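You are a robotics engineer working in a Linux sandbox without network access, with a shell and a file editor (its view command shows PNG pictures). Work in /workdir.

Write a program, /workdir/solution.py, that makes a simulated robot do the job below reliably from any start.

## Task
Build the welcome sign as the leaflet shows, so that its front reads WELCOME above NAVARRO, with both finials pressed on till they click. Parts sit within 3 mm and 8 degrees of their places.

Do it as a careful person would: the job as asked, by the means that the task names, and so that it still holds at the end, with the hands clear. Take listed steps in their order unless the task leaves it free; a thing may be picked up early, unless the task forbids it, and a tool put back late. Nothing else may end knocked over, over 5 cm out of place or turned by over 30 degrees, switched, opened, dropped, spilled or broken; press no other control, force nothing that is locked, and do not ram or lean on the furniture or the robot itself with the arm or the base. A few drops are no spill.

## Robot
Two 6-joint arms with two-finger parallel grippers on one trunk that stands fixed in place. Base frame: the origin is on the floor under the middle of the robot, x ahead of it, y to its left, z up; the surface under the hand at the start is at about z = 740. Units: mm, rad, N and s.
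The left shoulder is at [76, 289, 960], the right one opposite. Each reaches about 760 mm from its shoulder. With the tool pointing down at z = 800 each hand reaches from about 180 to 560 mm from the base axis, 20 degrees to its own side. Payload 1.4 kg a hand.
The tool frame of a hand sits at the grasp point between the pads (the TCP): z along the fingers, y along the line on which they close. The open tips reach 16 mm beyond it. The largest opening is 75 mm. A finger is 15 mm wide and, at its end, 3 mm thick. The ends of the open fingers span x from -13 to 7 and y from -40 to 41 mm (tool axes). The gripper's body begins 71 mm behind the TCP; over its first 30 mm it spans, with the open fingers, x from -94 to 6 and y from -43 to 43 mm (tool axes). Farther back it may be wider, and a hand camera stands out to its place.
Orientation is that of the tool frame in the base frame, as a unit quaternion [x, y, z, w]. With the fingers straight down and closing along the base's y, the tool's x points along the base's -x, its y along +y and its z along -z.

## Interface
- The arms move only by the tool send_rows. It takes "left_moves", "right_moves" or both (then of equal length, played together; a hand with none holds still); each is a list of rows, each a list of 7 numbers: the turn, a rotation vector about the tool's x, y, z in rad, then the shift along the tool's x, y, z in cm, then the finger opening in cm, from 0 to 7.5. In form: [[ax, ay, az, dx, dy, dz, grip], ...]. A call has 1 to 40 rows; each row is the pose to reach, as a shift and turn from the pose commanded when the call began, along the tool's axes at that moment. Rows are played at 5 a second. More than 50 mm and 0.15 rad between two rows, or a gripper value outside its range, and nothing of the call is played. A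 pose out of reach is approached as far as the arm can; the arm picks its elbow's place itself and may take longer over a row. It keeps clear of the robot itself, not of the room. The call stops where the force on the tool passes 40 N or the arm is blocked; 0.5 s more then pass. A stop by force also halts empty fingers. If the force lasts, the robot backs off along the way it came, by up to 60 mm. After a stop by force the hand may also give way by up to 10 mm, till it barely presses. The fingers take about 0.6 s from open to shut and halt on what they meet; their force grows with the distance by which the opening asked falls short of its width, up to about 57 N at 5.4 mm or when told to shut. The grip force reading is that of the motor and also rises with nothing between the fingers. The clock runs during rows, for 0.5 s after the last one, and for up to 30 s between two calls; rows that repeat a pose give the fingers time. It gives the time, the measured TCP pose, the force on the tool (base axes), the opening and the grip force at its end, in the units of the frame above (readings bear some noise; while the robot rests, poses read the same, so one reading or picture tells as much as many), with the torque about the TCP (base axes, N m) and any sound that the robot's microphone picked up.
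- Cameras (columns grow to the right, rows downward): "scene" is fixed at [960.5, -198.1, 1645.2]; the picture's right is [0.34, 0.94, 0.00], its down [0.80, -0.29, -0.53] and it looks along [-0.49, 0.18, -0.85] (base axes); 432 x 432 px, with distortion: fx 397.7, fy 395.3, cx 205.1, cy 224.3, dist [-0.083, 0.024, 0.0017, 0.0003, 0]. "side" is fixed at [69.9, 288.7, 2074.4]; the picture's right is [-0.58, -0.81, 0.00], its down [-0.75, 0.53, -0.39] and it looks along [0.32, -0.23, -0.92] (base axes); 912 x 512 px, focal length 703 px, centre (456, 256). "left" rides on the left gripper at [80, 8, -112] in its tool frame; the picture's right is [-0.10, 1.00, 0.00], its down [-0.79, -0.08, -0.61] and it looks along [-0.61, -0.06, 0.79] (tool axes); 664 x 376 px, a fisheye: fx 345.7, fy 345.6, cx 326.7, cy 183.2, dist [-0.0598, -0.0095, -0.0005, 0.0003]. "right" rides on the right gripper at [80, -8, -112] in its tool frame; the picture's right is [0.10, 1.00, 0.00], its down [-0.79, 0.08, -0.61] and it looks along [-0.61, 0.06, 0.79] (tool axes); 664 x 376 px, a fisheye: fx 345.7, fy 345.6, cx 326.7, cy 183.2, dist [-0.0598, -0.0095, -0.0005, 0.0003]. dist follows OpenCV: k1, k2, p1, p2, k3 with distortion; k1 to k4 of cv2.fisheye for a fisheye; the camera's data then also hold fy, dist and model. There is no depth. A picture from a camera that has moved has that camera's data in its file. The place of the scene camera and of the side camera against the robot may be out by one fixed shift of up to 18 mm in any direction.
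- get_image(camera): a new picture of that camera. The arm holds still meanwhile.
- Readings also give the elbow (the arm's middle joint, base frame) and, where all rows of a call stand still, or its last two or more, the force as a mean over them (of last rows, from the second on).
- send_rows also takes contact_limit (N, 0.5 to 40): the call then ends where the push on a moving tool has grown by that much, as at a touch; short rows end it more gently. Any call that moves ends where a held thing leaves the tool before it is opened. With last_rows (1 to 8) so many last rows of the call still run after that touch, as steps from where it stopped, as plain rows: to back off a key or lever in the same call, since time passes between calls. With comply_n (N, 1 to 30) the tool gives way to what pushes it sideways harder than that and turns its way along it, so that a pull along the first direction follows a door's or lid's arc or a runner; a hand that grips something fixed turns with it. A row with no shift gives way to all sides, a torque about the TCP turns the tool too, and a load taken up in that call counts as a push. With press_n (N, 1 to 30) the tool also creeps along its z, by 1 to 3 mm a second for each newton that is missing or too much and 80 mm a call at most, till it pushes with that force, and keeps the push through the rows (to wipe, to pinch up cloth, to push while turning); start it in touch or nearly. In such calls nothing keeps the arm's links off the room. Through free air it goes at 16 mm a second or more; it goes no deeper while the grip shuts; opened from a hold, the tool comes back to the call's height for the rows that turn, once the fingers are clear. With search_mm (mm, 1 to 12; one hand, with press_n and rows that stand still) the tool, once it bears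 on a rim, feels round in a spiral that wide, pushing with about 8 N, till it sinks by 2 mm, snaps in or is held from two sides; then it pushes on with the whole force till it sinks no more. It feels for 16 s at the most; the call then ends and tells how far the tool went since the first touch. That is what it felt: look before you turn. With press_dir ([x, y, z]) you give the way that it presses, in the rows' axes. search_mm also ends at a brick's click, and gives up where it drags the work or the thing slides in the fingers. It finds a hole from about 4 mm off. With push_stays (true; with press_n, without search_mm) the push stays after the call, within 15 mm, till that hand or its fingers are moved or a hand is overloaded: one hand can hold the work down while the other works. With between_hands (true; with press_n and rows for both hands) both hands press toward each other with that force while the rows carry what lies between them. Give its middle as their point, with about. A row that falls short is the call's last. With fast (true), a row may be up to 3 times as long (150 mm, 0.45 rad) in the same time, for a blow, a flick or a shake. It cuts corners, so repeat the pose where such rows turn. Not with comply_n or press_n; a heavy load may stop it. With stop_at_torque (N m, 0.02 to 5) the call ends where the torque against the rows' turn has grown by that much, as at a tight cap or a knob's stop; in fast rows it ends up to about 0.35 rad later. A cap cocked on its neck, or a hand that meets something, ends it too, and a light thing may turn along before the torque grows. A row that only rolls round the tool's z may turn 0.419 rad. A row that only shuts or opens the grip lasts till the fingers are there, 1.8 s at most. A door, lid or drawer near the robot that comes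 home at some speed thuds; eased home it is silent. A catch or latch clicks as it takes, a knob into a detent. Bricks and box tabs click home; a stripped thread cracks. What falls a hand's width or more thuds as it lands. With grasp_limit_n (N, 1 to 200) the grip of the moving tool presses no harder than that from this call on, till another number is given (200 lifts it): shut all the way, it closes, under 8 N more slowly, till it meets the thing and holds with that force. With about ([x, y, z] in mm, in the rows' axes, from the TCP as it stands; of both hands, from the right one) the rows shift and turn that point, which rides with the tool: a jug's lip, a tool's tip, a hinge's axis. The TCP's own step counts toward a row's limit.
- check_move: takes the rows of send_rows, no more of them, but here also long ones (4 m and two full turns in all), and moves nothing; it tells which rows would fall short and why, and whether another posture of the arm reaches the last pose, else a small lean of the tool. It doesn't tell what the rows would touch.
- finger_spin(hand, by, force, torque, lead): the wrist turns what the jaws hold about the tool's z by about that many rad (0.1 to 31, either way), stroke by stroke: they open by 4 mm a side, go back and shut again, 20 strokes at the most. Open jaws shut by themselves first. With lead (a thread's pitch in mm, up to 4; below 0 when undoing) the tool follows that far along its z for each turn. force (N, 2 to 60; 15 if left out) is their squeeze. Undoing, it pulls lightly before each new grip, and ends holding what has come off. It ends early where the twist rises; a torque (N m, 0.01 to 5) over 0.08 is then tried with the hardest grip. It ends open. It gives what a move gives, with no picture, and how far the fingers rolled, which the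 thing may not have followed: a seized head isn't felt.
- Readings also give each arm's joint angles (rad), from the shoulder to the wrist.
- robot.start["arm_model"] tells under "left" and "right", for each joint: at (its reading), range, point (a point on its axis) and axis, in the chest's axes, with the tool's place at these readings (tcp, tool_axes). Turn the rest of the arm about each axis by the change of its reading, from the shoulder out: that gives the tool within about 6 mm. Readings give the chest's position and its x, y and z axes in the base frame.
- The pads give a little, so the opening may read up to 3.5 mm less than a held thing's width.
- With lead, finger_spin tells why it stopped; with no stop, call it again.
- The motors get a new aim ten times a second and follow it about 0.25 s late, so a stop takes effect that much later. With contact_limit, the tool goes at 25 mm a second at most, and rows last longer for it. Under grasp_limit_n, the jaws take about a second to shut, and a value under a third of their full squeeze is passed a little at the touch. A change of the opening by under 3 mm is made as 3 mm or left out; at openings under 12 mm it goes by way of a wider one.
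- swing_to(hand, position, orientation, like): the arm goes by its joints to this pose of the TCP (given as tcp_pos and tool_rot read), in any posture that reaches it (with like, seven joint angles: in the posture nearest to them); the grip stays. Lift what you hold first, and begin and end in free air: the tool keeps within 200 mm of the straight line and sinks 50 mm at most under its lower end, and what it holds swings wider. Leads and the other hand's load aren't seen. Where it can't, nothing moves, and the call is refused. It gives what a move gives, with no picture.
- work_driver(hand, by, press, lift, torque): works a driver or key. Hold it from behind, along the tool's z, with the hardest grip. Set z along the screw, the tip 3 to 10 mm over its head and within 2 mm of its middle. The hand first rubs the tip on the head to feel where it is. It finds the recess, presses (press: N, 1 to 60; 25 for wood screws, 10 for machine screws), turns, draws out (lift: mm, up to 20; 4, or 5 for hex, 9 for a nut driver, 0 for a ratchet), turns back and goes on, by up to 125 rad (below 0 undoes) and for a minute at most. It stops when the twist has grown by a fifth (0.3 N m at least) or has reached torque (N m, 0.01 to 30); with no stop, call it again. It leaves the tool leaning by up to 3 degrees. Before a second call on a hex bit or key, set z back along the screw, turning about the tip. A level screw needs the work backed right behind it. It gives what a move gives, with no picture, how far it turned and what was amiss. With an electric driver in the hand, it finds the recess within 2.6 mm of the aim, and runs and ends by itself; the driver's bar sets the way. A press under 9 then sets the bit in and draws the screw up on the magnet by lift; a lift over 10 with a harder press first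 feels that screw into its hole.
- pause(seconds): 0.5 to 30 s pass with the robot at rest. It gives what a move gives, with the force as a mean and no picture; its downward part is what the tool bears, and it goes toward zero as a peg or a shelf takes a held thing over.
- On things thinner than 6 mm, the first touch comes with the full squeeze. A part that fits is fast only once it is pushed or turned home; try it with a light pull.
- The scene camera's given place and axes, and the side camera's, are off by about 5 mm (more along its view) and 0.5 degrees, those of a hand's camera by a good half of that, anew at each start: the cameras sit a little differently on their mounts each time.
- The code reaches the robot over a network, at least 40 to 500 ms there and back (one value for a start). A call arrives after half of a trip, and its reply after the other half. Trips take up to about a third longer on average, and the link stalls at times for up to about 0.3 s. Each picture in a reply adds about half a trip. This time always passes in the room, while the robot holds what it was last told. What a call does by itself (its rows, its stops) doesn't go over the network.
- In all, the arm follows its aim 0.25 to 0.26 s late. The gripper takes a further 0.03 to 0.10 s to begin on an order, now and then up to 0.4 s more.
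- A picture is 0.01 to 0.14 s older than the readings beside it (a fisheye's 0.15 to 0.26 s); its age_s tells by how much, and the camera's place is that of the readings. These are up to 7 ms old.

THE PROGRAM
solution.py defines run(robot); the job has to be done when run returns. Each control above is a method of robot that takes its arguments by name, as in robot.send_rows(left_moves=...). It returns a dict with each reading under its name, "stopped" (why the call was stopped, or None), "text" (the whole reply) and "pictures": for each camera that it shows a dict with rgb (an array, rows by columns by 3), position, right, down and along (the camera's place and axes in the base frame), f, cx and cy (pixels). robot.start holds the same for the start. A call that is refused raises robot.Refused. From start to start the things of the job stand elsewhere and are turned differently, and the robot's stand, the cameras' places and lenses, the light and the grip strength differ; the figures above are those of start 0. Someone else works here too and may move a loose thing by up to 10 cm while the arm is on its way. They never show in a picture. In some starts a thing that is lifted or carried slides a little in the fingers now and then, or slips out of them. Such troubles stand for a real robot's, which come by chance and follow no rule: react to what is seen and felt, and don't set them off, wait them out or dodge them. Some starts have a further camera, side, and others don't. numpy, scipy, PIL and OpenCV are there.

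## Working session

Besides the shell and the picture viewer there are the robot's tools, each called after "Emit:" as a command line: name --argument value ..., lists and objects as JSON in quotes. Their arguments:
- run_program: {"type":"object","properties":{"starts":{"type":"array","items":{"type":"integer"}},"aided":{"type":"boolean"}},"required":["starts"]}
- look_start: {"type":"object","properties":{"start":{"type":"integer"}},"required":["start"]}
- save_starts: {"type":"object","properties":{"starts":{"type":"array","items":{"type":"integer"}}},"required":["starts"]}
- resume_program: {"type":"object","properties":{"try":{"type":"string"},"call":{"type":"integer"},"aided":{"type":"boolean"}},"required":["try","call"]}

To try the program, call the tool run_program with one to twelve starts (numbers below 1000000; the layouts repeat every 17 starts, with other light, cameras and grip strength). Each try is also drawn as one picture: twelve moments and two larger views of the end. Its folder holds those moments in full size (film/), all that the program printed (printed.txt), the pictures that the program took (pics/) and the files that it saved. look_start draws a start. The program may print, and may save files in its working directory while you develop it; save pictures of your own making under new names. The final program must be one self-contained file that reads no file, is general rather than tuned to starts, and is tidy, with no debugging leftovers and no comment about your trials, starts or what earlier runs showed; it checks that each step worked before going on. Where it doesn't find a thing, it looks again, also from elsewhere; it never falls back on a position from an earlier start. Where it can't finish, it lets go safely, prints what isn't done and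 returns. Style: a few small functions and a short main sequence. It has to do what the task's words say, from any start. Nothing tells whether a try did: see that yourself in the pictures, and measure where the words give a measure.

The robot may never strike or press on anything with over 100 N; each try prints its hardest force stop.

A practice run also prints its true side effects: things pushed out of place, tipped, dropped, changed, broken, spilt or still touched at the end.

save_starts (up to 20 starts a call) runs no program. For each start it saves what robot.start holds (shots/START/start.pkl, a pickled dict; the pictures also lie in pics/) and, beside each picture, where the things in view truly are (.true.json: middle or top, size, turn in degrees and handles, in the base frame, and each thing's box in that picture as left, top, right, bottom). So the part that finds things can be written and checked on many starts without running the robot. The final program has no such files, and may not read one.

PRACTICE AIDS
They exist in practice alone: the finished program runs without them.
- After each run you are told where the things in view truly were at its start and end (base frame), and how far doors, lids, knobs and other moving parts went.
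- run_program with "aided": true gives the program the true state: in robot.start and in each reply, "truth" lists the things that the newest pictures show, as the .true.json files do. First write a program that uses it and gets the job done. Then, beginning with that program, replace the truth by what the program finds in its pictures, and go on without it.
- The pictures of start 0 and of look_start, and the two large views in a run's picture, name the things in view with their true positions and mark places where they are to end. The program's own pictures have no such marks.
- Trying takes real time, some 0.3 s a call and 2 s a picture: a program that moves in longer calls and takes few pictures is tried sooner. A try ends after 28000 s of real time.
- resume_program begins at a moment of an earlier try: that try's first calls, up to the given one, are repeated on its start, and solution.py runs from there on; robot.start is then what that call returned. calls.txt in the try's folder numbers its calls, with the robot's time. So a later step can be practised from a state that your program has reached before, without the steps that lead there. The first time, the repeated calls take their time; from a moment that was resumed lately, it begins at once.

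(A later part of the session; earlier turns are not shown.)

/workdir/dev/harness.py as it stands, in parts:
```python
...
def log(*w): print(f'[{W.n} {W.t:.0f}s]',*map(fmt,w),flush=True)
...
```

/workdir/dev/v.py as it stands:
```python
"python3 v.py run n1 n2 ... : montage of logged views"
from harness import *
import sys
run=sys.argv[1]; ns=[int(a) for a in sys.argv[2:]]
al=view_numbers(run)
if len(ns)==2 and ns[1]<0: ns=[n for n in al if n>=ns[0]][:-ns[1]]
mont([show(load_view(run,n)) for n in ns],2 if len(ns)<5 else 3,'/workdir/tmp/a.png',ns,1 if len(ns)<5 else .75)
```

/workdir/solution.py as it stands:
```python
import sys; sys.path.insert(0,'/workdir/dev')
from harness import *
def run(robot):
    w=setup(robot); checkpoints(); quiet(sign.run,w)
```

Emit:
run_program --starts '[89,90,91,92,93,94,95,96,97]'

```text
start 89: the program ran to its end; ended at 1262 s after 534 calls; force stops 0; side effects: none; picture: runs/045_start89/film.png
truly, at the start (base frame, mm): sign base middle [425.0, -18.0, 753.0], turned -93.0 degrees; sign post middle [585.0, 338.0, 808.0], turned -86.0 degrees; sign post middle [590.0, 268.0, 808.0], turned -86.0 degrees; letter rail middle [297.0, -21.0, 751.0], turned -94.0 degrees; letter block middle [304.0, -343.0, 763.0], turned -89.0 degrees; letter block middle [485.0, 238.0, 763.0], turned -127.0 degrees; letter block middle [225.0, -257.0, 763.0], turned -74.0 degrees; letter block middle [380.0, 276.0, 763.0], turned -86.0 degrees; letter block middle [557.0, -255.0, 763.0], turned -88.0 degrees; letter block middle [440.0, 224.0, 763.0], turned -78.0 degrees; letter block middle [430.0, -245.0, 763.0], turned -109.0 degrees; letter block middle [426.0, 348.0, 763.0], turned -118.0 degrees; letter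 block middle [479.0, -278.0, 763.0], turned -80.0 degrees; letter block middle [271.0, 289.0, 763.0], turned -83.0 degrees; letter block middle [554.0, 184.0, 763.0], turned -67.0 degrees; letter block middle [445.0, -329.0, 763.0], turned -94.0 degrees
truly, at the end (base frame, mm): sign base middle [422.0, -19.0, 753.0], turned -93.0 degrees; sign post middle [463.0, 129.0, 808.0], turned -93.0 degrees; sign post middle [449.0, -170.0, 808.0], turned 87.0 degrees; letter rail middle [456.0, -20.0, 843.0], turned -93.0 degrees; letter block middle [461.0, 94.0, 865.0], turned -93.0 degrees; letter block middle [459.0, 56.0, 865.0], turned -92.0 degrees; letter block middle [458.0, 18.0, 865.0], turned -93.0 degrees; letter block middle [456.0, -20.0, 865.0], turned -92.0 degrees; letter block middle [384.0, -131.0, 777.0], turned -93.0 degrees; letter block middle [453.0, -96.0, 865.0], turned -93.0 degrees; letter block middle [451.0, -134.0, 865.0], turned -93.0 degrees; letter block middle [394.0, 97.0, 777.0], turned -94.0 degrees; letter block middle [388.0, -17.0, 777.0], turned -93.0 degrees; letter block middle [391.0, 21.0, 777.0], turned -93.0 degrees; letter block middle [392.0, 59.0, 777.0], turned -94.0 degrees; letter block middle [385.0, -93.0, 777.0], turned -93.0 degrees
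[530 1246s]    reads letter E E 0.56
The sign is built.

start 90: the program ran to its end; ended at 1422 s after 580 calls; force stops 0; side effects: none; picture: runs/045_start90/film.png
truly, at the start (base frame, mm): sign base middle [559.0, 114.0, 753.0], turned -92.0 degrees; sign post middle [758.0, 407.0, 808.0], turned -61.0 degrees; sign post middle [792.0, 346.0, 808.0], turned -61.0 degrees; letter rail middle [418.0, 37.0, 751.0], turned -74.0 degrees; letter block middle [529.0, -286.0, 763.0], turned -56.0 degrees; letter block middle [611.0, 392.0, 763.0], turned -78.0 degrees; letter block middle [531.0, -341.0, 763.0], turned -105.0 degrees; letter block middle [469.0, 286.0, 763.0], turned -94.0 degrees; letter block middle [532.0, -153.0, 763.0], turned -78.0 degrees; letter block middle [663.0, 295.0, 763.0], turned -75.0 degrees; letter block middle [443.0, -182.0, 763.0], turned -103.0 degrees; letter block middle [452.0, 422.0, 763.0], turned -90.0 degrees; letter block middle [450.0, -237.0, 763.0], turned -76.0 degrees; letter block middle [480.0, 476.0, 763.0], turned -81.0 degrees; letter block middle [444.0, 363.0, 763.0], turned -85.0 degrees; letter block middle [654.0, -155.0, 763.0], turned -126.0 degrees
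truly, at the end (base frame, mm): sign base middle [453.0, 45.0, 753.0], turned -94.0 degrees; sign post middle [475.0, -107.0, 808.0], turned 176.0 degrees; sign post middle [498.0, 192.0, 808.0], turned -94.0 degrees; letter rail middle [486.0, 43.0, 843.0], turned -94.0 degrees; letter block middle [495.0, 156.0, 865.0], turned -94.0 degrees; letter block middle [492.0, 118.0, 865.0], turned -94.0 degrees; letter block middle [489.0, 81.0, 865.0], turned -95.0 degrees; letter block middle [487.0, 43.0, 865.0], turned -94.0 degrees; letter block middle [410.0, -67.0, 777.0], turned -94.0 degrees; letter block middle [481.0, -33.0, 865.0], turned -95.0 degrees; letter block middle [477.0, -71.0, 865.0], turned -95.0 degrees; letter block middle [428.0, 161.0, 777.0], turned -96.0 degrees; letter block middle [419.0, 48.0, 777.0], turned -95.0 degrees; letter block middle [422.0, 86.0, 777.0], turned -95.0 degrees; letter block middle [425.0, 124.0, 777.0], turned -95.0 degrees; letter block middle [413.0, -28.0, 777.0], turned -95.0 degrees
[576 1406s]    reads letter M M 0.41
The sign is built.

start 91: the program ran to its end; ended at 1435 s after 577 calls; force stops 0; side effects: none; picture: runs/045_start91/film.png
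truly, at the start (base frame, mm): sign base middle [534.0, 100.0, 753.0], turned -80.0 degrees; sign post middle [706.0, 401.0, 808.0], turned -65.0 degrees; sign post middle [735.0, 338.0, 808.0], turned -65.0 degrees; letter rail middle [369.0, 12.0, 751.0], turned -95.0 degrees; letter block middle [606.0, -282.0, 763.0], turned -58.0 degrees; letter block middle [598.0, 350.0, 763.0], turned -59.0 degrees; letter block middle [476.0, -289.0, 763.0], turned -82.0 degrees; letter block middle [301.0, 385.0, 763.0], turned -101.0 degrees; letter block middle [482.0, -133.0, 763.0], turned -80.0 degrees; letter block middle [539.0, 326.0, 763.0], turned -53.0 degrees; letter block middle [565.0, -184.0, 763.0], turned -102.0 degrees; letter block middle [601.0, 458.0, 763.0], turned -124.0 degrees; letter block middle [432.0, -264.0, 763.0], turned -96.0 degrees; letter block middle [444.0, 486.0, 763.0], turned -63.0 degrees; letter block middle [510.0, 385.0, 763.0], turned -105.0 degrees; letter block middle [566.0, -116.0, 763.0], turned -120.0 degrees
truly, at the end (base frame, mm): sign base middle [448.0, 81.0, 753.0], turned -88.0 degrees; sign post middle [477.0, 232.0, 808.0], turned -88.0 degrees; sign post middle [486.0, -68.0, 808.0], turned -178.0 degrees; letter rail middle [481.0, 82.0, 843.0], turned -88.0 degrees; letter block middle [478.0, 196.0, 865.0], turned -88.0 degrees; letter block middle [479.0, 158.0, 865.0], turned -89.0 degrees; letter block middle [480.0, 120.0, 865.0], turned -89.0 degrees; letter block middle [481.0, 82.0, 865.0], turned -89.0 degrees; letter block middle [417.0, -34.0, 777.0], turned -88.0 degrees; letter block middle [484.0, 6.0, 865.0], turned -88.0 degrees; letter block middle [485.0, -32.0, 865.0], turned -88.0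 degrees; letter block middle [410.0, 195.0, 777.0], turned -90.0 degrees; letter block middle [413.0, 81.0, 777.0], turned -90.0 degrees; letter block middle [413.0, 119.0, 777.0], turned -88.0 degrees; letter block middle [411.0, 157.0, 777.0], turned -88.0 degrees; letter block middle [416.0, 5.0, 777.0], turned -88.0 degrees
[83 131s] TROUBLE the rail is not where it was
[573 1420s]    reads letter E E 0.54
The sign is built.

start 92: the program ran to its end; ended at 1304 s after 519 calls; force stops 0; side effects: none; picture: runs/045_start92/film.png
truly, at the start (base frame, mm): sign base middle [555.0, 49.0, 753.0], turned -107.0 degrees; sign post middle [593.0, 404.0, 808.0], turned -94.0 degrees; sign post middle [589.0, 334.0, 808.0], turned -94.0 degrees; letter rail middle [382.0, 17.0, 751.0], turned -88.0 degrees; letter block middle [480.0, -305.0, 763.0], turned -60.0 degrees; letter block middle [486.0, 386.0, 763.0], turned -100.0 degrees; letter block middle [454.0, -386.0, 763.0], turned -94.0 degrees; letter block middle [381.0, 317.0, 763.0], turned -67.0 degrees; letter block middle [558.0, -180.0, 763.0], turned -92.0 degrees; letter block middle [483.0, 267.0, 763.0], turned -97.0 degrees; letter block middle [402.0, -239.0, 763.0], turned -92.0 degrees; letter block middle [482.0, 476.0, 763.0], turned -93.0 degrees; letter block middle [562.0, -304.0, 763.0], turned -76.0 degrees; letter block middle [435.0, 385.0, 763.0], turned -122.0 degrees; letter block middle [520.0, 291.0, 763.0], turned -94.0 degrees; letter block middle [468.0, -209.0, 763.0], turned -102.0 degrees
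truly, at the end (base frame, mm): sign base middle [443.0, 13.0, 753.0], turned -87.0 degrees; sign post middle [469.0, 164.0, 808.0], turned -87.0 degrees; sign post middle [484.0, -136.0, 808.0], turned -177.0 degrees; letter rail middle [476.0, 14.0, 843.0], turned -87.0 degrees; letter block middle [470.0, 128.0, 865.0], turned -88.0 degrees; letter block middle [472.0, 90.0, 865.0], turned -87.0 degrees; letter block middle [474.0, 52.0, 865.0], turned -87.0 degrees; letter block middle [476.0, 15.0, 865.0], turned -87.0 degrees; letter block middle [414.0, -103.0, 777.0], turned -86.0 degrees; letter block middle [480.0, -61.0, 865.0], turned -87.0 degrees; letter block middle [482.0, -100.0, 865.0], turned -87.0 degrees; letter block middle [403.0, 125.0, 777.0], turned -88.0 degrees; letter block middle [409.0, 11.0, 777.0], turned -88.0 degrees; letter block middle [407.0, 49.0, 777.0], turned -87.0 degrees; letter block middle [405.0, 87.0, 777.0], turned -87.0 degrees; letter block middle [413.0, -65.0, 777.0], turned -88.0 degrees
[515 1288s]    reads letter L L 0.58
The sign is built.

start 93: the program ran to its end; ended at 1269 s after 543 calls; force stops 0; side effects: none; picture: runs/045_start93/film.png
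truly, at the start (base frame, mm): sign base middle [602.0, 49.0, 753.0], turned -80.0 degrees; sign post middle [642.0, 396.0, 808.0], turned -94.0 degrees; sign post middle [638.0, 326.0, 808.0], turned -94.0 degrees; letter rail middle [446.0, 10.0, 751.0], turned -100.0 degrees; letter block middle [571.0, -325.0, 763.0], turned -126.0 degrees; letter block middle [548.0, 403.0, 763.0], turned -79.0 degrees; letter block middle [406.0, -228.0, 763.0], turned -62.0 degrees; letter block middle [489.0, 360.0, 763.0], turned -107.0 degrees; letter block middle [553.0, -198.0, 763.0], turned -122.0 degrees; letter block middle [532.0, 266.0, 763.0], turned -79.0 degrees; letter block middle [485.0, -226.0, 763.0], turned -126.0 degrees; letter block middle [438.0, 464.0, 763.0], turned -59.0 degrees; letter block middle [476.0, -301.0, 763.0], turned -78.0 degrees; letter block middle [434.0, 331.0, 763.0], turned -64.0 degrees; letter block middle [552.0, 342.0, 763.0], turned -92.0 degrees; letter block middle [615.0, -184.0, 763.0], turned -80.0 degrees
truly, at the end (base frame, mm): sign base middle [457.0, 11.0, 753.0], turned -87.0 degrees; sign post middle [483.0, 163.0, 808.0], turned -87.0 degrees; sign post middle [497.0, -137.0, 808.0], turned -177.0 degrees; letter rail middle [490.0, 13.0, 843.0], turned -87.0 degrees; letter block middle [485.0, 128.0, 865.0], turned -87.0 degrees; letter block middle [486.0, 90.0, 865.0], turned -87.0 degrees; letter block middle [488.0, 51.0, 865.0], turned -87.0 degrees; letter block middle [490.0, 13.0, 865.0], turned -87.0 degrees; letter block middle [428.0, -105.0, 777.0], turned -87.0 degrees; letter block middle [494.0, -62.0, 865.0], turned -87.0 degrees; letter block middle [496.0, -100.0, 865.0], turned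 -87.0 degrees; letter block middle [417.0, 124.0, 777.0], turned -88.0 degrees; letter block middle [422.0, 10.0, 777.0], turned -88.0 degrees; letter block middle [421.0, 48.0, 777.0], turned -87.0 degrees; letter block middle [419.0, 86.0, 777.0], turned -89.0 degrees; letter block middle [427.0, -66.0, 777.0], turned -88.0 degrees
[539 1254s]    reads letter E E 0.51
The sign is built.

start 94: the program ran to its end; ended at 1374 s after 547 calls; force stops 0; side effects: none; picture: runs/045_start94/film.png
truly, at the start (base frame, mm): sign base middle [567.0, 38.0, 753.0], turned -74.0 degrees; sign post middle [617.0, 367.0, 808.0], turned -97.0 degrees; sign post middle [608.0, 298.0, 808.0], turned -97.0 degrees; letter rail middle [367.0, 99.0, 751.0], turned -85.0 degrees; letter block middle [499.0, -323.0, 763.0], turned -124.0 degrees; letter block middle [477.0, 429.0, 763.0], turned -103.0 degrees; letter block middle [375.0, -282.0, 763.0], turned -105.0 degrees; letter block middle [358.0, 351.0, 763.0], turned -123.0 degrees; letter block middle [482.0, -203.0, 763.0], turned -111.0 degrees; letter block middle [495.0, 253.0, 763.0], turned -100.0 degrees; letter block middle [561.0, -199.0, 763.0], turned -112.0 degrees; letter block middle [541.0, 422.0, 763.0], turned -106.0 degrees; letter block middle [436.0, -329.0, 763.0], turned -112.0 degrees; letter block middle [419.0, 444.0, 763.0], turned -105.0 degrees; letter block middle [447.0, 371.0, 763.0], turned -121.0 degrees; letter block middle [410.0, -212.0, 763.0], turned -101.0 degrees
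truly, at the end (base frame, mm): sign base middle [483.0, 6.0, 753.0], turned -88.0 degrees; sign post middle [513.0, 157.0, 808.0], turned -88.0 degrees; sign post middle [521.0, -143.0, 808.0], turned 92.0 degrees; letter rail middle [517.0, 8.0, 843.0], turned -88.0 degrees; letter block middle [513.0, 122.0, 865.0], turned -88.0 degrees; letter block middle [515.0, 83.0, 865.0], turned -88.0 degrees; letter block middle [516.0, 46.0, 865.0], turned -89.0 degrees; letter block middle [517.0, 8.0, 865.0], turned -88.0 degrees; letter block middle [452.0, -109.0, 777.0], turned -88.0 degrees; letter block middle [519.0, -68.0, 865.0], turned -88.0 degrees; letter block middle [520.0, -106.0, 865.0], turned -88.0 degrees; letter block middle [446.0, 119.0, 777.0], turned -90.0 degrees; letter block middle [449.0, 5.0, 777.0], turned -90.0 degrees; letter block middle [448.0, 43.0, 777.0], turned -90.0 degrees; letter block middle [447.0, 81.0, 777.0], turned -89.0 degrees; letter block middle [451.0, -71.0, 777.0], turned -90.0 degrees
[305 724s] TROUBLE the fingers did not close on the finial
[543 1357s]    reads letter L L 0.56
The sign is built.

start 95: the program ran to its end; ended at 1382 s after 567 calls; force stops 0; side effects: none; picture: runs/045_start95/film.png
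truly, at the start (base frame, mm): sign base middle [525.0, 108.0, 753.0], turned -99.0 degrees; sign post middle [614.0, 427.0, 808.0], turned -97.0 degrees; sign post middle [606.0, 357.0, 808.0], turned -97.0 degrees; letter rail middle [391.0, -3.0, 751.0], turned -92.0 degrees; letter block middle [569.0, -246.0, 763.0], turned -56.0 degrees; letter block middle [473.0, 453.0, 763.0], turned -88.0 degrees; letter block middle [469.0, -316.0, 763.0], turned -118.0 degrees; letter block middle [355.0, 366.0, 763.0], turned -116.0 degrees; letter block middle [618.0, -111.0, 763.0], turned -115.0 degrees; letter block middle [404.0, 262.0, 763.0], turned -123.0 degrees; letter block middle [553.0, -146.0, 763.0], turned -68.0 degrees; letter block middle [525.0, 509.0, 763.0], turned -108.0 degrees; letter block middle [492.0, -118.0, 763.0], turned -78.0 degrees; letter block middle [324.0, 435.0, 763.0], turned -62.0 degrees; letter block middle [522.0, 325.0, 763.0], turned -77.0 degrees; letter block middle [524.0, -249.0, 763.0], turned -110.0 degrees
truly, at the end (base frame, mm): sign base middle [440.0, 17.0, 753.0], turned -88.0 degrees; sign post middle [468.0, 168.0, 808.0], turned -178.0 degrees; sign post middle [479.0, -132.0, 808.0], turned -178.0 degrees; letter rail middle [474.0, 19.0, 843.0], turned -88.0 degrees; letter block middle [469.0, 133.0, 865.0], turned -87.0 degrees; letter block middle [471.0, 95.0, 865.0], turned -88.0 degrees; letter block middle [472.0, 57.0, 865.0], turned -88.0 degrees; letter block middle [474.0, 19.0, 865.0], turned -88.0 degrees; letter block middle [410.0, -99.0, 777.0], turned -88.0 degrees; letter block middle [477.0, -57.0, 865.0], turned -88.0 degrees; letter block middle [477.0, -95.0, 865.0], turned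 -88.0 degrees; letter block middle [402.0, 130.0, 777.0], turned -90.0 degrees; letter block middle [406.0, 16.0, 777.0], turned -89.0 degrees; letter block middle [405.0, 54.0, 777.0], turned -88.0 degrees; letter block middle [403.0, 92.0, 777.0], turned -89.0 degrees; letter block middle [409.0, -60.0, 777.0], turned -88.0 degrees
[563 1366s]    reads letter O O 0.56
The sign is built.

start 96: the program ran to its end; ended at 1352 s after 584 calls; force stops 0; side effects: none; picture: runs/045_start96/film.png
truly, at the start (base frame, mm): sign base middle [474.0, -74.0, 753.0], turned -89.0 degrees; sign post middle [690.0, 257.0, 808.0], turned -101.0 degrees; sign post middle [676.0, 188.0, 808.0], turned -101.0 degrees; letter rail middle [331.0, -89.0, 751.0], turned -100.0 degrees; letter block middle [527.0, -355.0, 763.0], turned -67.0 degrees; letter block middle [347.0, 294.0, 763.0], turned -63.0 degrees; letter block middle [389.0, -457.0, 763.0], turned -109.0 degrees; letter block middle [396.0, 262.0, 763.0], turned -113.0 degrees; letter block middle [581.0, -193.0, 763.0], turned -110.0 degrees; letter block middle [571.0, 160.0, 763.0], turned -93.0 degrees; letter block middle [294.0, -297.0, 763.0], turned -68.0 degrees; letter block middle [475.0, 355.0, 763.0], turned -79.0 degrees; letter block middle [416.0, -403.0, 763.0], turned -119.0 degrees; letter block middle [353.0, 235.0, 763.0], turned -98.0 degrees; letter block middle [396.0, 133.0, 763.0], turned -117.0 degrees; letter block middle [430.0, -337.0, 763.0], turned -56.0 degrees
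truly, at the end (base frame, mm): sign base middle [470.0, -75.0, 753.0], turned -89.0 degrees; sign post middle [501.0, 75.0, 808.0], turned -89.0 degrees; sign post middle [506.0, -224.0, 808.0], turned -179.0 degrees; letter rail middle [503.0, -74.0, 843.0], turned -89.0 degrees; letter block middle [501.0, 40.0, 865.0], turned -89.0 degrees; letter block middle [502.0, 2.0, 865.0], turned -89.0 degrees; letter block middle [502.0, -36.0, 865.0], turned -90.0 degrees; letter block middle [504.0, -74.0, 865.0], turned -89.0 degrees; letter block middle [438.0, -190.0, 777.0], turned -89.0 degrees; letter block middle [505.0, -149.0, 865.0], turned -89.0 degrees; letter block middle [505.0, -188.0, 865.0], turned -89.0 degrees; letter block middle [434.0, 39.0, 777.0], turned -91.0 degrees; letter block middle [436.0, -75.0, 777.0], turned -91.0 degrees; letter block middle [435.0, -37.0, 777.0], turned -90.0 degrees; letter block middle [435.0, 1.0, 777.0], turned -91.0 degrees; letter block middle [438.0, -151.0, 777.0], turned -90.0 degrees
[200 404s] TROUBLE the post is not where it was
[279 583s] TROUBLE the post has slid in the fingers
[335 719s] TROUBLE the finial is not where it was
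[580 1337s]    reads letter M M 0.41
The sign is built.

start 97: the program ran to its end; ended at 1274 s after 535 calls; force stops 0; side effects: none; picture: runs/045_start97/film.png
truly, at the start (base frame, mm): sign base middle [573.0, -14.0, 753.0], turned -74.0 degrees; sign post middle [623.0, 353.0, 808.0], turned -104.0 degrees; sign post middle [606.0, 285.0, 808.0], turned -104.0 degrees; letter rail middle [378.0, -53.0, 751.0], turned -101.0 degrees; letter block middle [644.0, -240.0, 763.0], turned -82.0 degrees; letter block middle [477.0, 372.0, 763.0], turned -81.0 degrees; letter block middle [563.0, -446.0, 763.0], turned -94.0 degrees; letter block middle [578.0, 205.0, 763.0], turned -72.0 degrees; letter block middle [496.0, -230.0, 763.0], turned -91.0 degrees; letter block middle [528.0, 199.0, 763.0], turned -89.0 degrees; letter block middle [443.0, -259.0, 763.0], turned -112.0 degrees; letter block middle [429.0, 326.0, 763.0], turned -90.0 degrees; letter block middle [431.0, -381.0, 763.0], turned -55.0 degrees; letter block middle [355.0, 336.0, 763.0], turned -69.0 degrees; letter block middle [419.0, 193.0, 763.0], turned -110.0 degrees; letter block middle [393.0, -262.0, 763.0], turned -124.0 degrees
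truly, at the end (base frame, mm): sign base middle [445.0, -27.0, 753.0], turned -91.0 degrees; sign post middle [480.0, 122.0, 808.0], turned -1.0 degrees; sign post middle [477.0, -177.0, 808.0], turned 179.0 degrees; letter rail middle [478.0, -27.0, 843.0], turned -91.0 degrees; letter block middle [480.0, 87.0, 865.0], turned -91.0 degrees; letter block middle [479.0, 49.0, 865.0], turned -91.0 degrees; letter block middle [478.0, 11.0, 865.0], turned -91.0 degrees; letter block middle [479.0, -27.0, 865.0], turned -91.0 degrees; letter block middle [410.0, -140.0, 777.0], turned -90.0 degrees; letter block middle [478.0, -102.0, 865.0], turned -91.0 degrees; letter block middle [477.0, -141.0, 865.0], turned -91.0 degrees; letter block middle [412.0, 88.0, 777.0], turned -92.0 degrees; letter block middle [411.0, -26.0, 777.0], turned -91.0 degrees; letter block middle [412.0, 11.0, 777.0], turned -90.0 degrees; letter block middle [411.0, 50.0, 777.0], turned -91.0 degrees; letter block middle [410.0, -103.0, 777.0], turned -92.0 degrees
[531 1258s]    reads letter C C 0.55
The sign is built.
```

```bash
cd /workdir/dev; cp ../tmp/final_042.py ../solution.py; cat ends2.py; for a in 91:83 94:305 96:200 96:279 96:335; do r=045_start${a%:*}; n=${a#*:}; echo == $a; grep -n "^\[$n .*TROUBLE" ../runs/$r/log.txt | head -1 | cut -d: -f1 | xargs -I{} sh -c "sed -n \$(({}-7)),\$(({}+9))p ../runs/$r/log.txt | cut -c1-150"; done; python3 ends2.py 045
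```

```text
"last two inspection views of each start of a run, and the calls at which the arms were parked"
from harness import *
runs=sorted((d.split('/')[-1] for d in glob.glob(f'/workdir/runs/{sys.argv[1]}_start*')),key=lambda r:int(r[9:]))
ims=[]
for r in runs:
    fs=sorted(glob.glob(f'/workdir/runs/{r}/pics/*_left.png')+glob.glob(f'/workdir/runs/{r}/pics/*_right.png'),key=lambda f:int(f.split('/')[-1].split('_')[0]))
    a,b=(cv2.imread(f)[::-1,::-1,::-1] for f in fs[-2:])
    ims.append(np.ascontiguousarray(np.vstack([b[180:340,90:580],a[130:350,90:580]])))
    sw=[l.split()[0] for l in open(f'/workdir/runs/{r}/calls.txt') if 'swing_to' in l]
    print(r,'parked at',sw[2:-2])
mont(ims,3,'/workdir/tmp/a.png',[r[4:] for r in runs])
== 91:83
[80 118s]    seen post [732.5 342.3 749.2]/-68.7/0.3 0.80
[80 118s] found post [732.5 342.3 749.2]/-68.7/0.3 0.80
[80 118s] == advance 19
[80 118s] take rail right [364.   15.2 762.4]/-95.0/0.1 lean 29.95 final True
[82 131s]    settled [ 0.04 -0.52  0.18] [0. 0. 0. 0. 0. 0.]
[83 131s]    sight rail [ 1.6  16.82 10.22 -0.16  0.03  1.51] 0.13 284
[83 131s] lost rail [364.   15.2 762.4]/-95.0/0.1
[83 131s] TROUBLE the rail is not where it was
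[89 143s]    sight base [ 2.06 -0.42 -0.33 -0.05 -0.03 -0.3 ] 0.99 356
[97 153s]    sight base [-0.85  1.03  0.19 -0.1  -0.3   0.25] 0.98 405
[97 153s]    seen rail [419.9 -55.8 762.7]/-95.4/0.2 0.90
[97 153s] found rail [419.9 -55.8 762.7]/-95.4/0.2 0.90
[97 153s] == advance 19
[97 153s] take rail left [419.9 -55.8 762.7]/-95.4/0.2 lean 30.03 final True
[99 162s]    settled [-0.74  0.44 -1.42] [0. 0. 0. 0. 0. 0.]
[100 162s]    sight rail [ 0.7  -1.42  1.62 -0.26 -0.05  0.14] 0.90 411
[101 167s]    at grip [-1.32  0.14  0.16  0.05  0.06  0.01]
== 94:305
[300 712s]    settled [-3.52  2.95 -6.1 ] [ 0.18 -0.41 -0.51 -0.31  0.14  0.19]
[301 716s]    settled [-1.52  1.93 -3.7 ] [ 0.14 -0.06 -0.35 -0.04 -0.03  0.19]
[302 719s]    settled [-0.66  0.98 -1.46] [ 0.14 -0.01  0.09 -0.26 -0.04  0.02]
[303 719s]    sight finial [ 1.87  5.74  1.91  0.04  0.   -0.11] 0.85 52
[304 722s]    at grip [ 0.31  0.3  -0.67 -0.01  0.2  -0.01]
[305 724s]    gripped 0.00 [-2.25 -0.44 -2.49  0.11 -0.09 -0.15]
[305 724s] lost finial [ 363.7 -128.2  741.9]/-124.6/0.0
[305 724s] TROUBLE the fingers did not close on the finial
[313 741s]    sight base [ 1.78 -1.71  0.38 -0.05 -0.32 -0.67] 0.79 552
[322 758s]    sight base [-0.59 -2.81 -1.61  0.07  0.04  0.62] 0.83 580
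[322 758s] stray [278. -80. 751.]
[328 768s]    seen finial [278.  -78.5 740.1]/-159.7/0.5 0.72
[328 768s]    seen finial [277.3 -78.2 739.9]/-159.6/3.5 0.74
[328 768s] found finial [277.3 -78.2 739.9]/-159.6/3.5 0.74
[328 768s] == advance 9
[328 768s] take finial left [277.3 -78.2 739.9]/-159.6/3.5 lean 14.92 final True
[331 782s]    settled [-0.76 -1.21  1.34] [ 0.14 -0.03  0.33 -0.38 -0.07  0.16]
== 96:200
[196 392s]    sight letter O [ 0.52  0.64 -0.21  1.26 -0.12  0.08] 1.00 52
[196 392s]    sits letter O [ 0.52  0.64 -0.21  1.26 -0.12  0.08]
[196 392s] == advance 12
[196 392s] take post left [668.4 177.7 748.7]/-13.4/0.2 lean 45.18 final False
[199 404s]    settled [ 0.3  -0.06  0.67] [-0.02  0.12 -0.36  0.23  0.07 -0.  ]
[200 404s]    sight post [ 3.52  7.07  1.3  -0.04  0.04  2.5 ] 0.25 97
[200 404s] lost post [668.4 177.7 748.7]/-13.4/0.2
[200 404s] TROUBLE the post is not where it was
[206 414s]    sight base [-1.66  0.99  0.75  0.06  0.36  0.33] 0.82 535
[215 428s]    sight base [ 0.58 -0.07 -1.11  0.21  0.08 -0.31] 0.90 407
[215 428s] stray [698. 184. 751.]
[221 437s]    seen post [675.  189.4 750.4]/-101.9/0.6 0.83
[221 437s]    seen post [675.8 189.1 749.4]/-102.0/0.3 0.73
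[221 437s] found post [675.  189.4 750.4]/-101.9/0.6 0.83
[221 437s] == advance 12
[221 437s] take post left [675.  189.4 750.4]/-11.9/0.6 lean 53.13 final False
[223 447s]    settled [-0.46  0.52  1.4 ] [ 0.01  0.1  -0.39  0.21 -0.02 -0.03]
== 96:279
[271 562s] take post left [599.4 284.4 740. ]/-99.3/0.0 lean 20.00 final True
[273 572s]    settled [-2.44 -1.33 -1.96] [ 0.   -0.2   0.04 -0.57  0.04 -0.13]
[274 576s]    settled [ 0.22  1.02 -0.89] [-0.08 -0.01 -0.11 -0.12 -0.01 -0.04]
[275 576s]    sight post [-0.13  2.25  0.24  0.2   0.22 -0.31] 0.80 137
[276 580s]    at grip [ 0.75 -0.97  0.5  -0.23  0.31 -0.05]
[277 581s]    gripped 23.10 [ 0.56 -0.25 -0.06 -0.23  0.31 -0.05]
[279 583s]    sight post [ -0.37   1.98 -14.13   2.84   0.3   -0.34] 0.68 110
[279 583s] TROUBLE the post has slid in the fingers
[282 587s]    sight post [ 0.11 -1.39 -6.97 -0.79 -0.08  0.03] 0.89 107
[283 591s]    settled [-1.39 -0.39 -1.33] [ 0.04  0.11 -0.21 -0.1  -0.19  0.  ]
[284 594s]    sunk -1.18
[293 610s]    sight base [-2.83  0.34  2.21  0.22  0.52  0.17] 0.81 650
[293 610s] == advance 11
[293 610s] take post left [567.  291.5 740. ]/-118.5/0.0 lean 15.00 final True
[296 622s]    settled [1.3  0.07 2.84] [-0.06  0.06  0.05 -0.15 -0.    0.12]
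[297 625s]    settled [-0.96  0.57 -2.38] [-0.05  0.33 -0.86  0.39  0.    0.07]
[298 628s]    settled [-0.72  0.07  0.5 ] [-0.01 -0.09  0.27 -0.35  0.01  0.13]
== 96:335
[331 707s]    sits rail [ 0.12 -0.02  0.42  0.68 -0.09  0.29]
[331 707s] == advance 9
[331 707s] take finial right [ 575.1 -332.7  739.9]/-89.3/0.2 lean 20.11 final True
[333 716s]    settled [-5.13  0.56 -6.77] [-0.03 -0.45 -0.09 -0.62  0.01 -0.18]
[334 719s]    settled [-0.4  -0.21  0.1 ] [-0.05 -0.16  0.31 -0.53  0.08 -0.08]
[335 719s]    sight finial [ 0.  0. -0.  0. -0.  0.] 0.00 53
[335 719s] lost finial [ 575.1 -332.7  739.9]/-89.3/0.2
[335 719s] TROUBLE the finial is not where it was
[341 729s]    sight base [-1.31 -0.78 -0.41 -0.01  0.12  0.31] 0.78 571
[349 739s]    sight base [ 3.92 -0.52 -3.47  0.17 -0.35 -0.02] 0.76 650
[349 739s] stray [ 494. -300.  751.]
[355 748s]    seen finial [ 489.6 -299.9  739.7]/-159.7/0.8 0.83
[355 748s]    seen finial [ 490.  -300.9  737.4]/-160.0/2.7 0.73
[355 748s] found finial [ 489.6 -299.9  739.7]/-159.7/0.8 0.83
[355 748s] == advance 9
[355 748s] take finial right [ 489.6 -299.9  739.7]/20.3/0.8 lean 52.17 final False
[357 761s]    settled [ 0.02  0.53 -0.15] [-0.04 -0.09  0.12 -0.26 -0.03  0.  ]
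045_start89 parked at []
045_start90 parked at []
045_start91 parked at ['85', '87']
045_start92 parked at []
045_start93 parked at []
045_start94 parked at ['309', '311']
045_start95 parked at []
045_start96 parked at ['202', '204', '289', '291', '337', '339']
045_start97 parked at []
```

View /workdir/tmp/a.png

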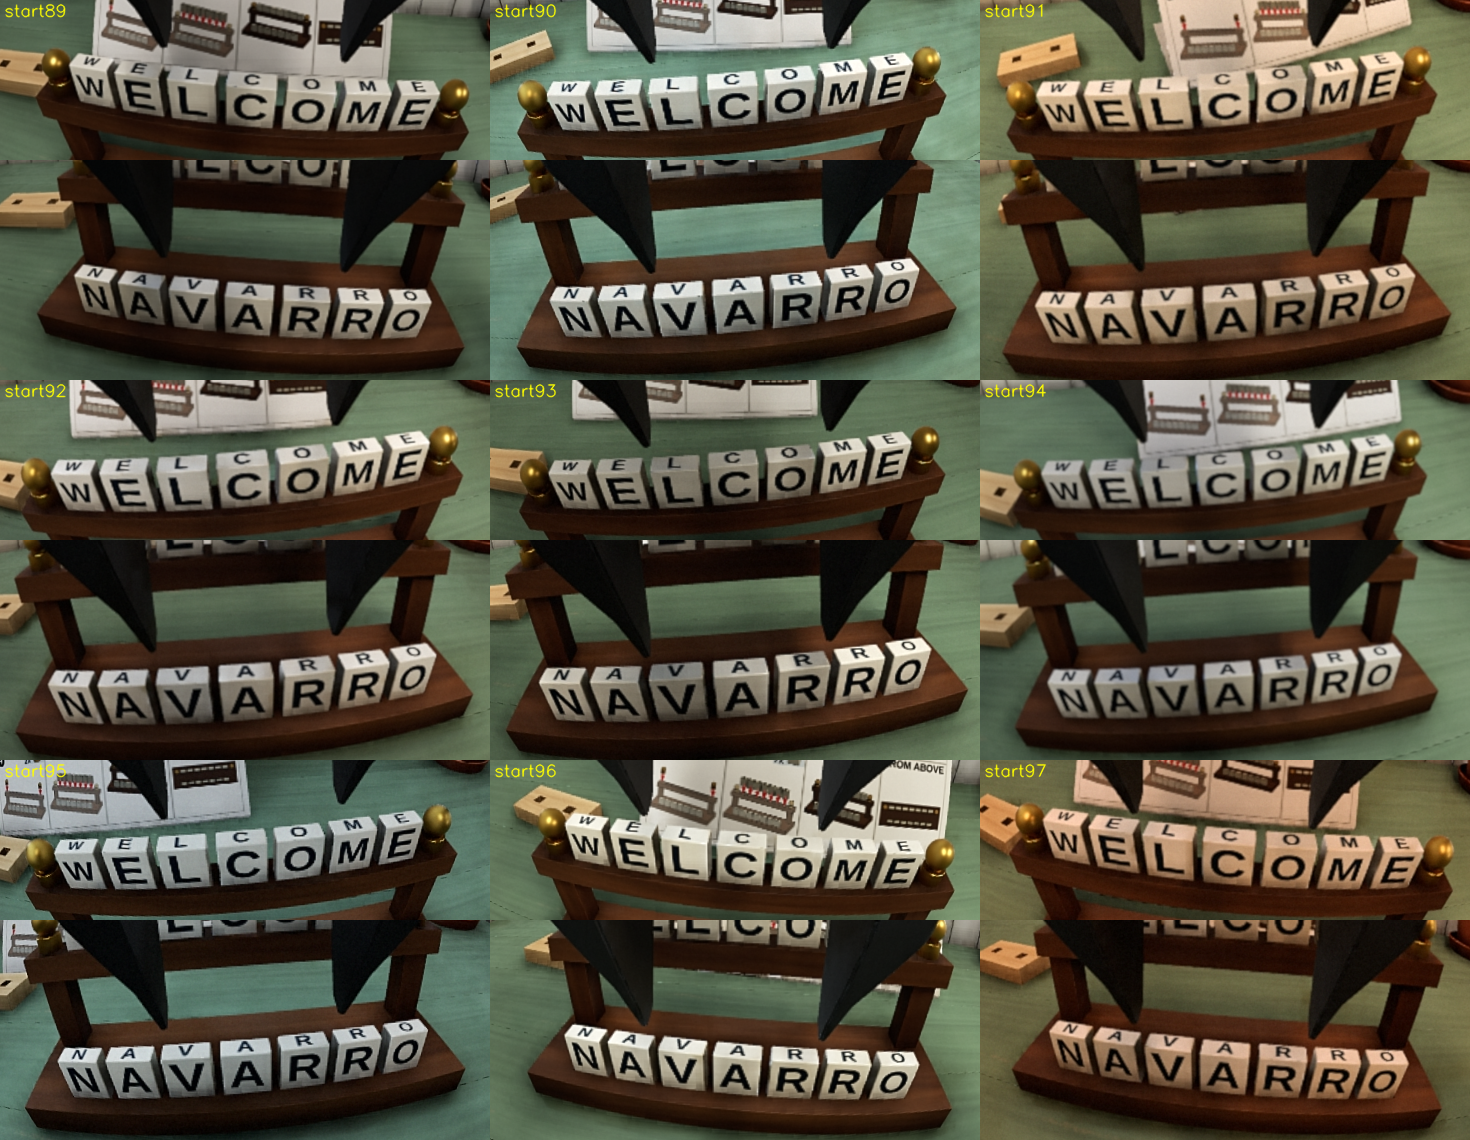

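```bash
cd /workdir/dev; python3 v.py 045_start96 275 279 282 200
```

```text
(no output)
```

View /workdir/tmp/a.png

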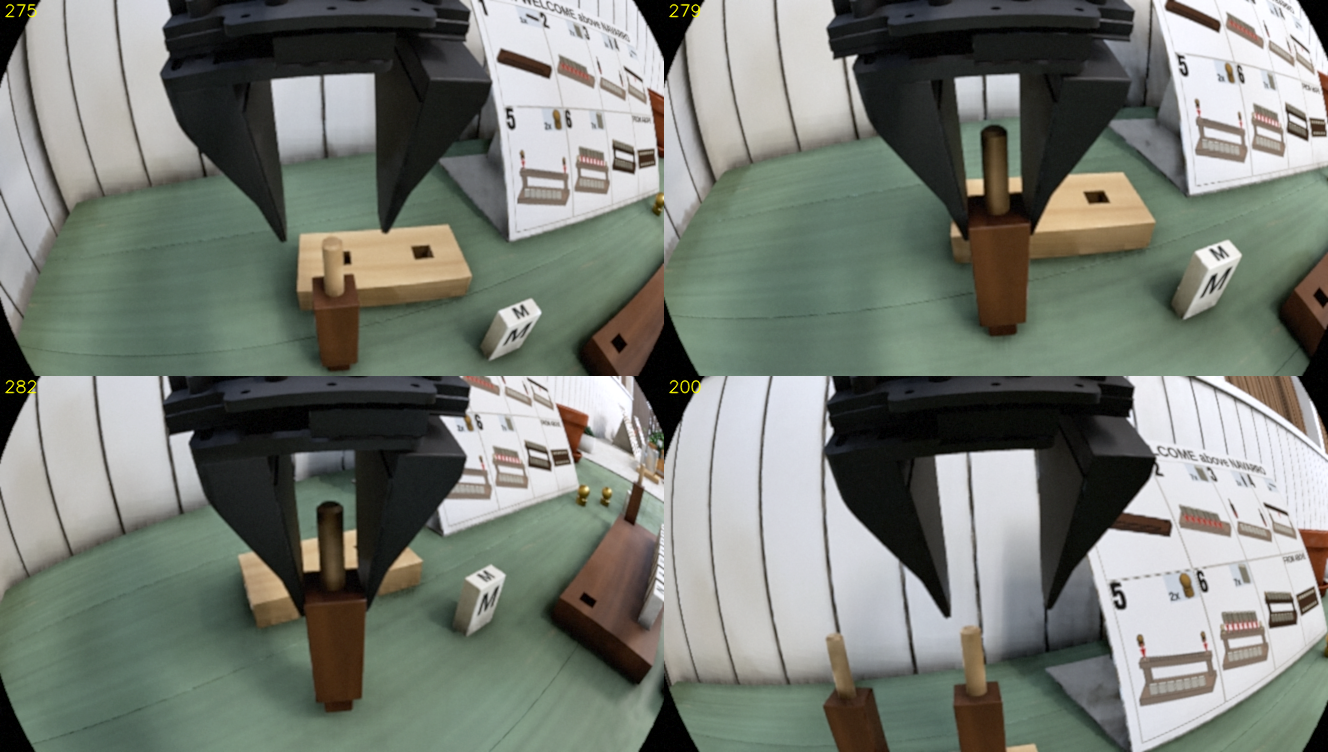

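```bash
cd /workdir; cp dev/final_solution.py solution.py; cp solution.py tmp/final_046.py; rm -rf tmp/src_046; cp -r src tmp/src_046; diff tmp/final_042.py solution.py; grep -nE "open\(|pickle|log\(|import " solution.py | grep -v "np.log"; awk 'length>130' solution.py | wc -l
```

```text
1109a1110,1112
> BODY_POINTS = np.vstack([skin([-44, 0, -110], np.array([53, 50, 41]), 18), skin([-44, 0, -185], np.full(3, 33), 22)])
> 
> 
1117,1118c1120
<     return np.vstack([rings, skin(np.array([-44, 0, -110]), np.array([53, 50, 41]), 18),
<                       skin(np.array([-44, 0, -185]), np.full(3, 33), 22)])
---
>     return np.vstack([rings, BODY_POINTS])
1228a1231,1235
>     def room_for_body(self, arm, tool, part):
>         """How far the gripper's body and the camera stay from all parts but this one."""
>         points = apply(tool, np.vstack([BODY_POINTS, apply(arm.mount, CAMERA_POINTS)]))
>         return min(distances(points, other).min() for other in self.others(part))
> 
1517c1524,1525
<         return 6 * ramp(room, 12, 2) + 25 * ramp(self.scene.hidden(arm, hover, self.part, where), 0.6, 0.9)
---
>         return (6 * ramp(room, 12, 2) + 14 * ramp(self.scene.room_for_body(arm, tool, self.part), 26, 4)
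>                 + 25 * ramp(self.scene.hidden(arm, hover, self.part, where), 0.6, 0.9))
1573,1576c1581,1584
<         for where in places[usable[np.argsort(far[usable])[:300]]]:
<             hover = hover_over(part.shape, where, where @ inv(part.local))
<             if room_to_set_down(scene, arm, where) > 3 and scene.hidden(arm, hover, part, where) < 0.3:
<                 return where
---
>         for room, i in itertools.product((25, 3), usable[np.argsort(far[usable])[:300]]):
>             if scene.room_for_body(arm, tools[i], part) > room and room_to_set_down(scene, arm, places[i]) > 3:
>                 if scene.hidden(arm, hover_over(part.shape, places[i], tools[i]), part, places[i]) < 0.3:
>                     return places[i]
1611c1619,1623
<     """Corrects the held part's pose in the hand, where it may have slid or turned; False if it is not seen there."""
---
>     """Corrects the held part's pose in the hand, where it may have slid or turned; False if it is not seen there.
> 
>     A finial may hang askew by its ball, and its collar's upper rim would pass for the lower one of a turned finial.
>     """
>     aside, askew, angles = (0.7, 2, [0]) if arm.held.shape is FINIAL else (0.5, 0.6, [0, 12, -12, 24, -24, 36, -36])
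1613,1614c1625,1626
<               for angle in (0, 12, -12, 24, -24, 36, -36) for slide in (0, 8)]
<     return sight(scene, view, arm.held, (2, 0.5, 2, 0.6, 2.5, 0.6), (), view.tool[:3, :3], slides[1:], 0.64)
---
>               for angle in angles for slide in (0, 8)]
>     return sight(scene, view, arm.held, (2, aside, 2, askew, 2.5, askew), (), view.tool[:3, :3], slides[1:], 0.64)
7:import contextlib
8:import copy
9:import functools
10:import itertools
12:import cv2
13:import numpy as np
14:from scipy.optimize import least_squares, linear_sum_assignment
15:from scipy.spatial.transform import Rotation
0
```

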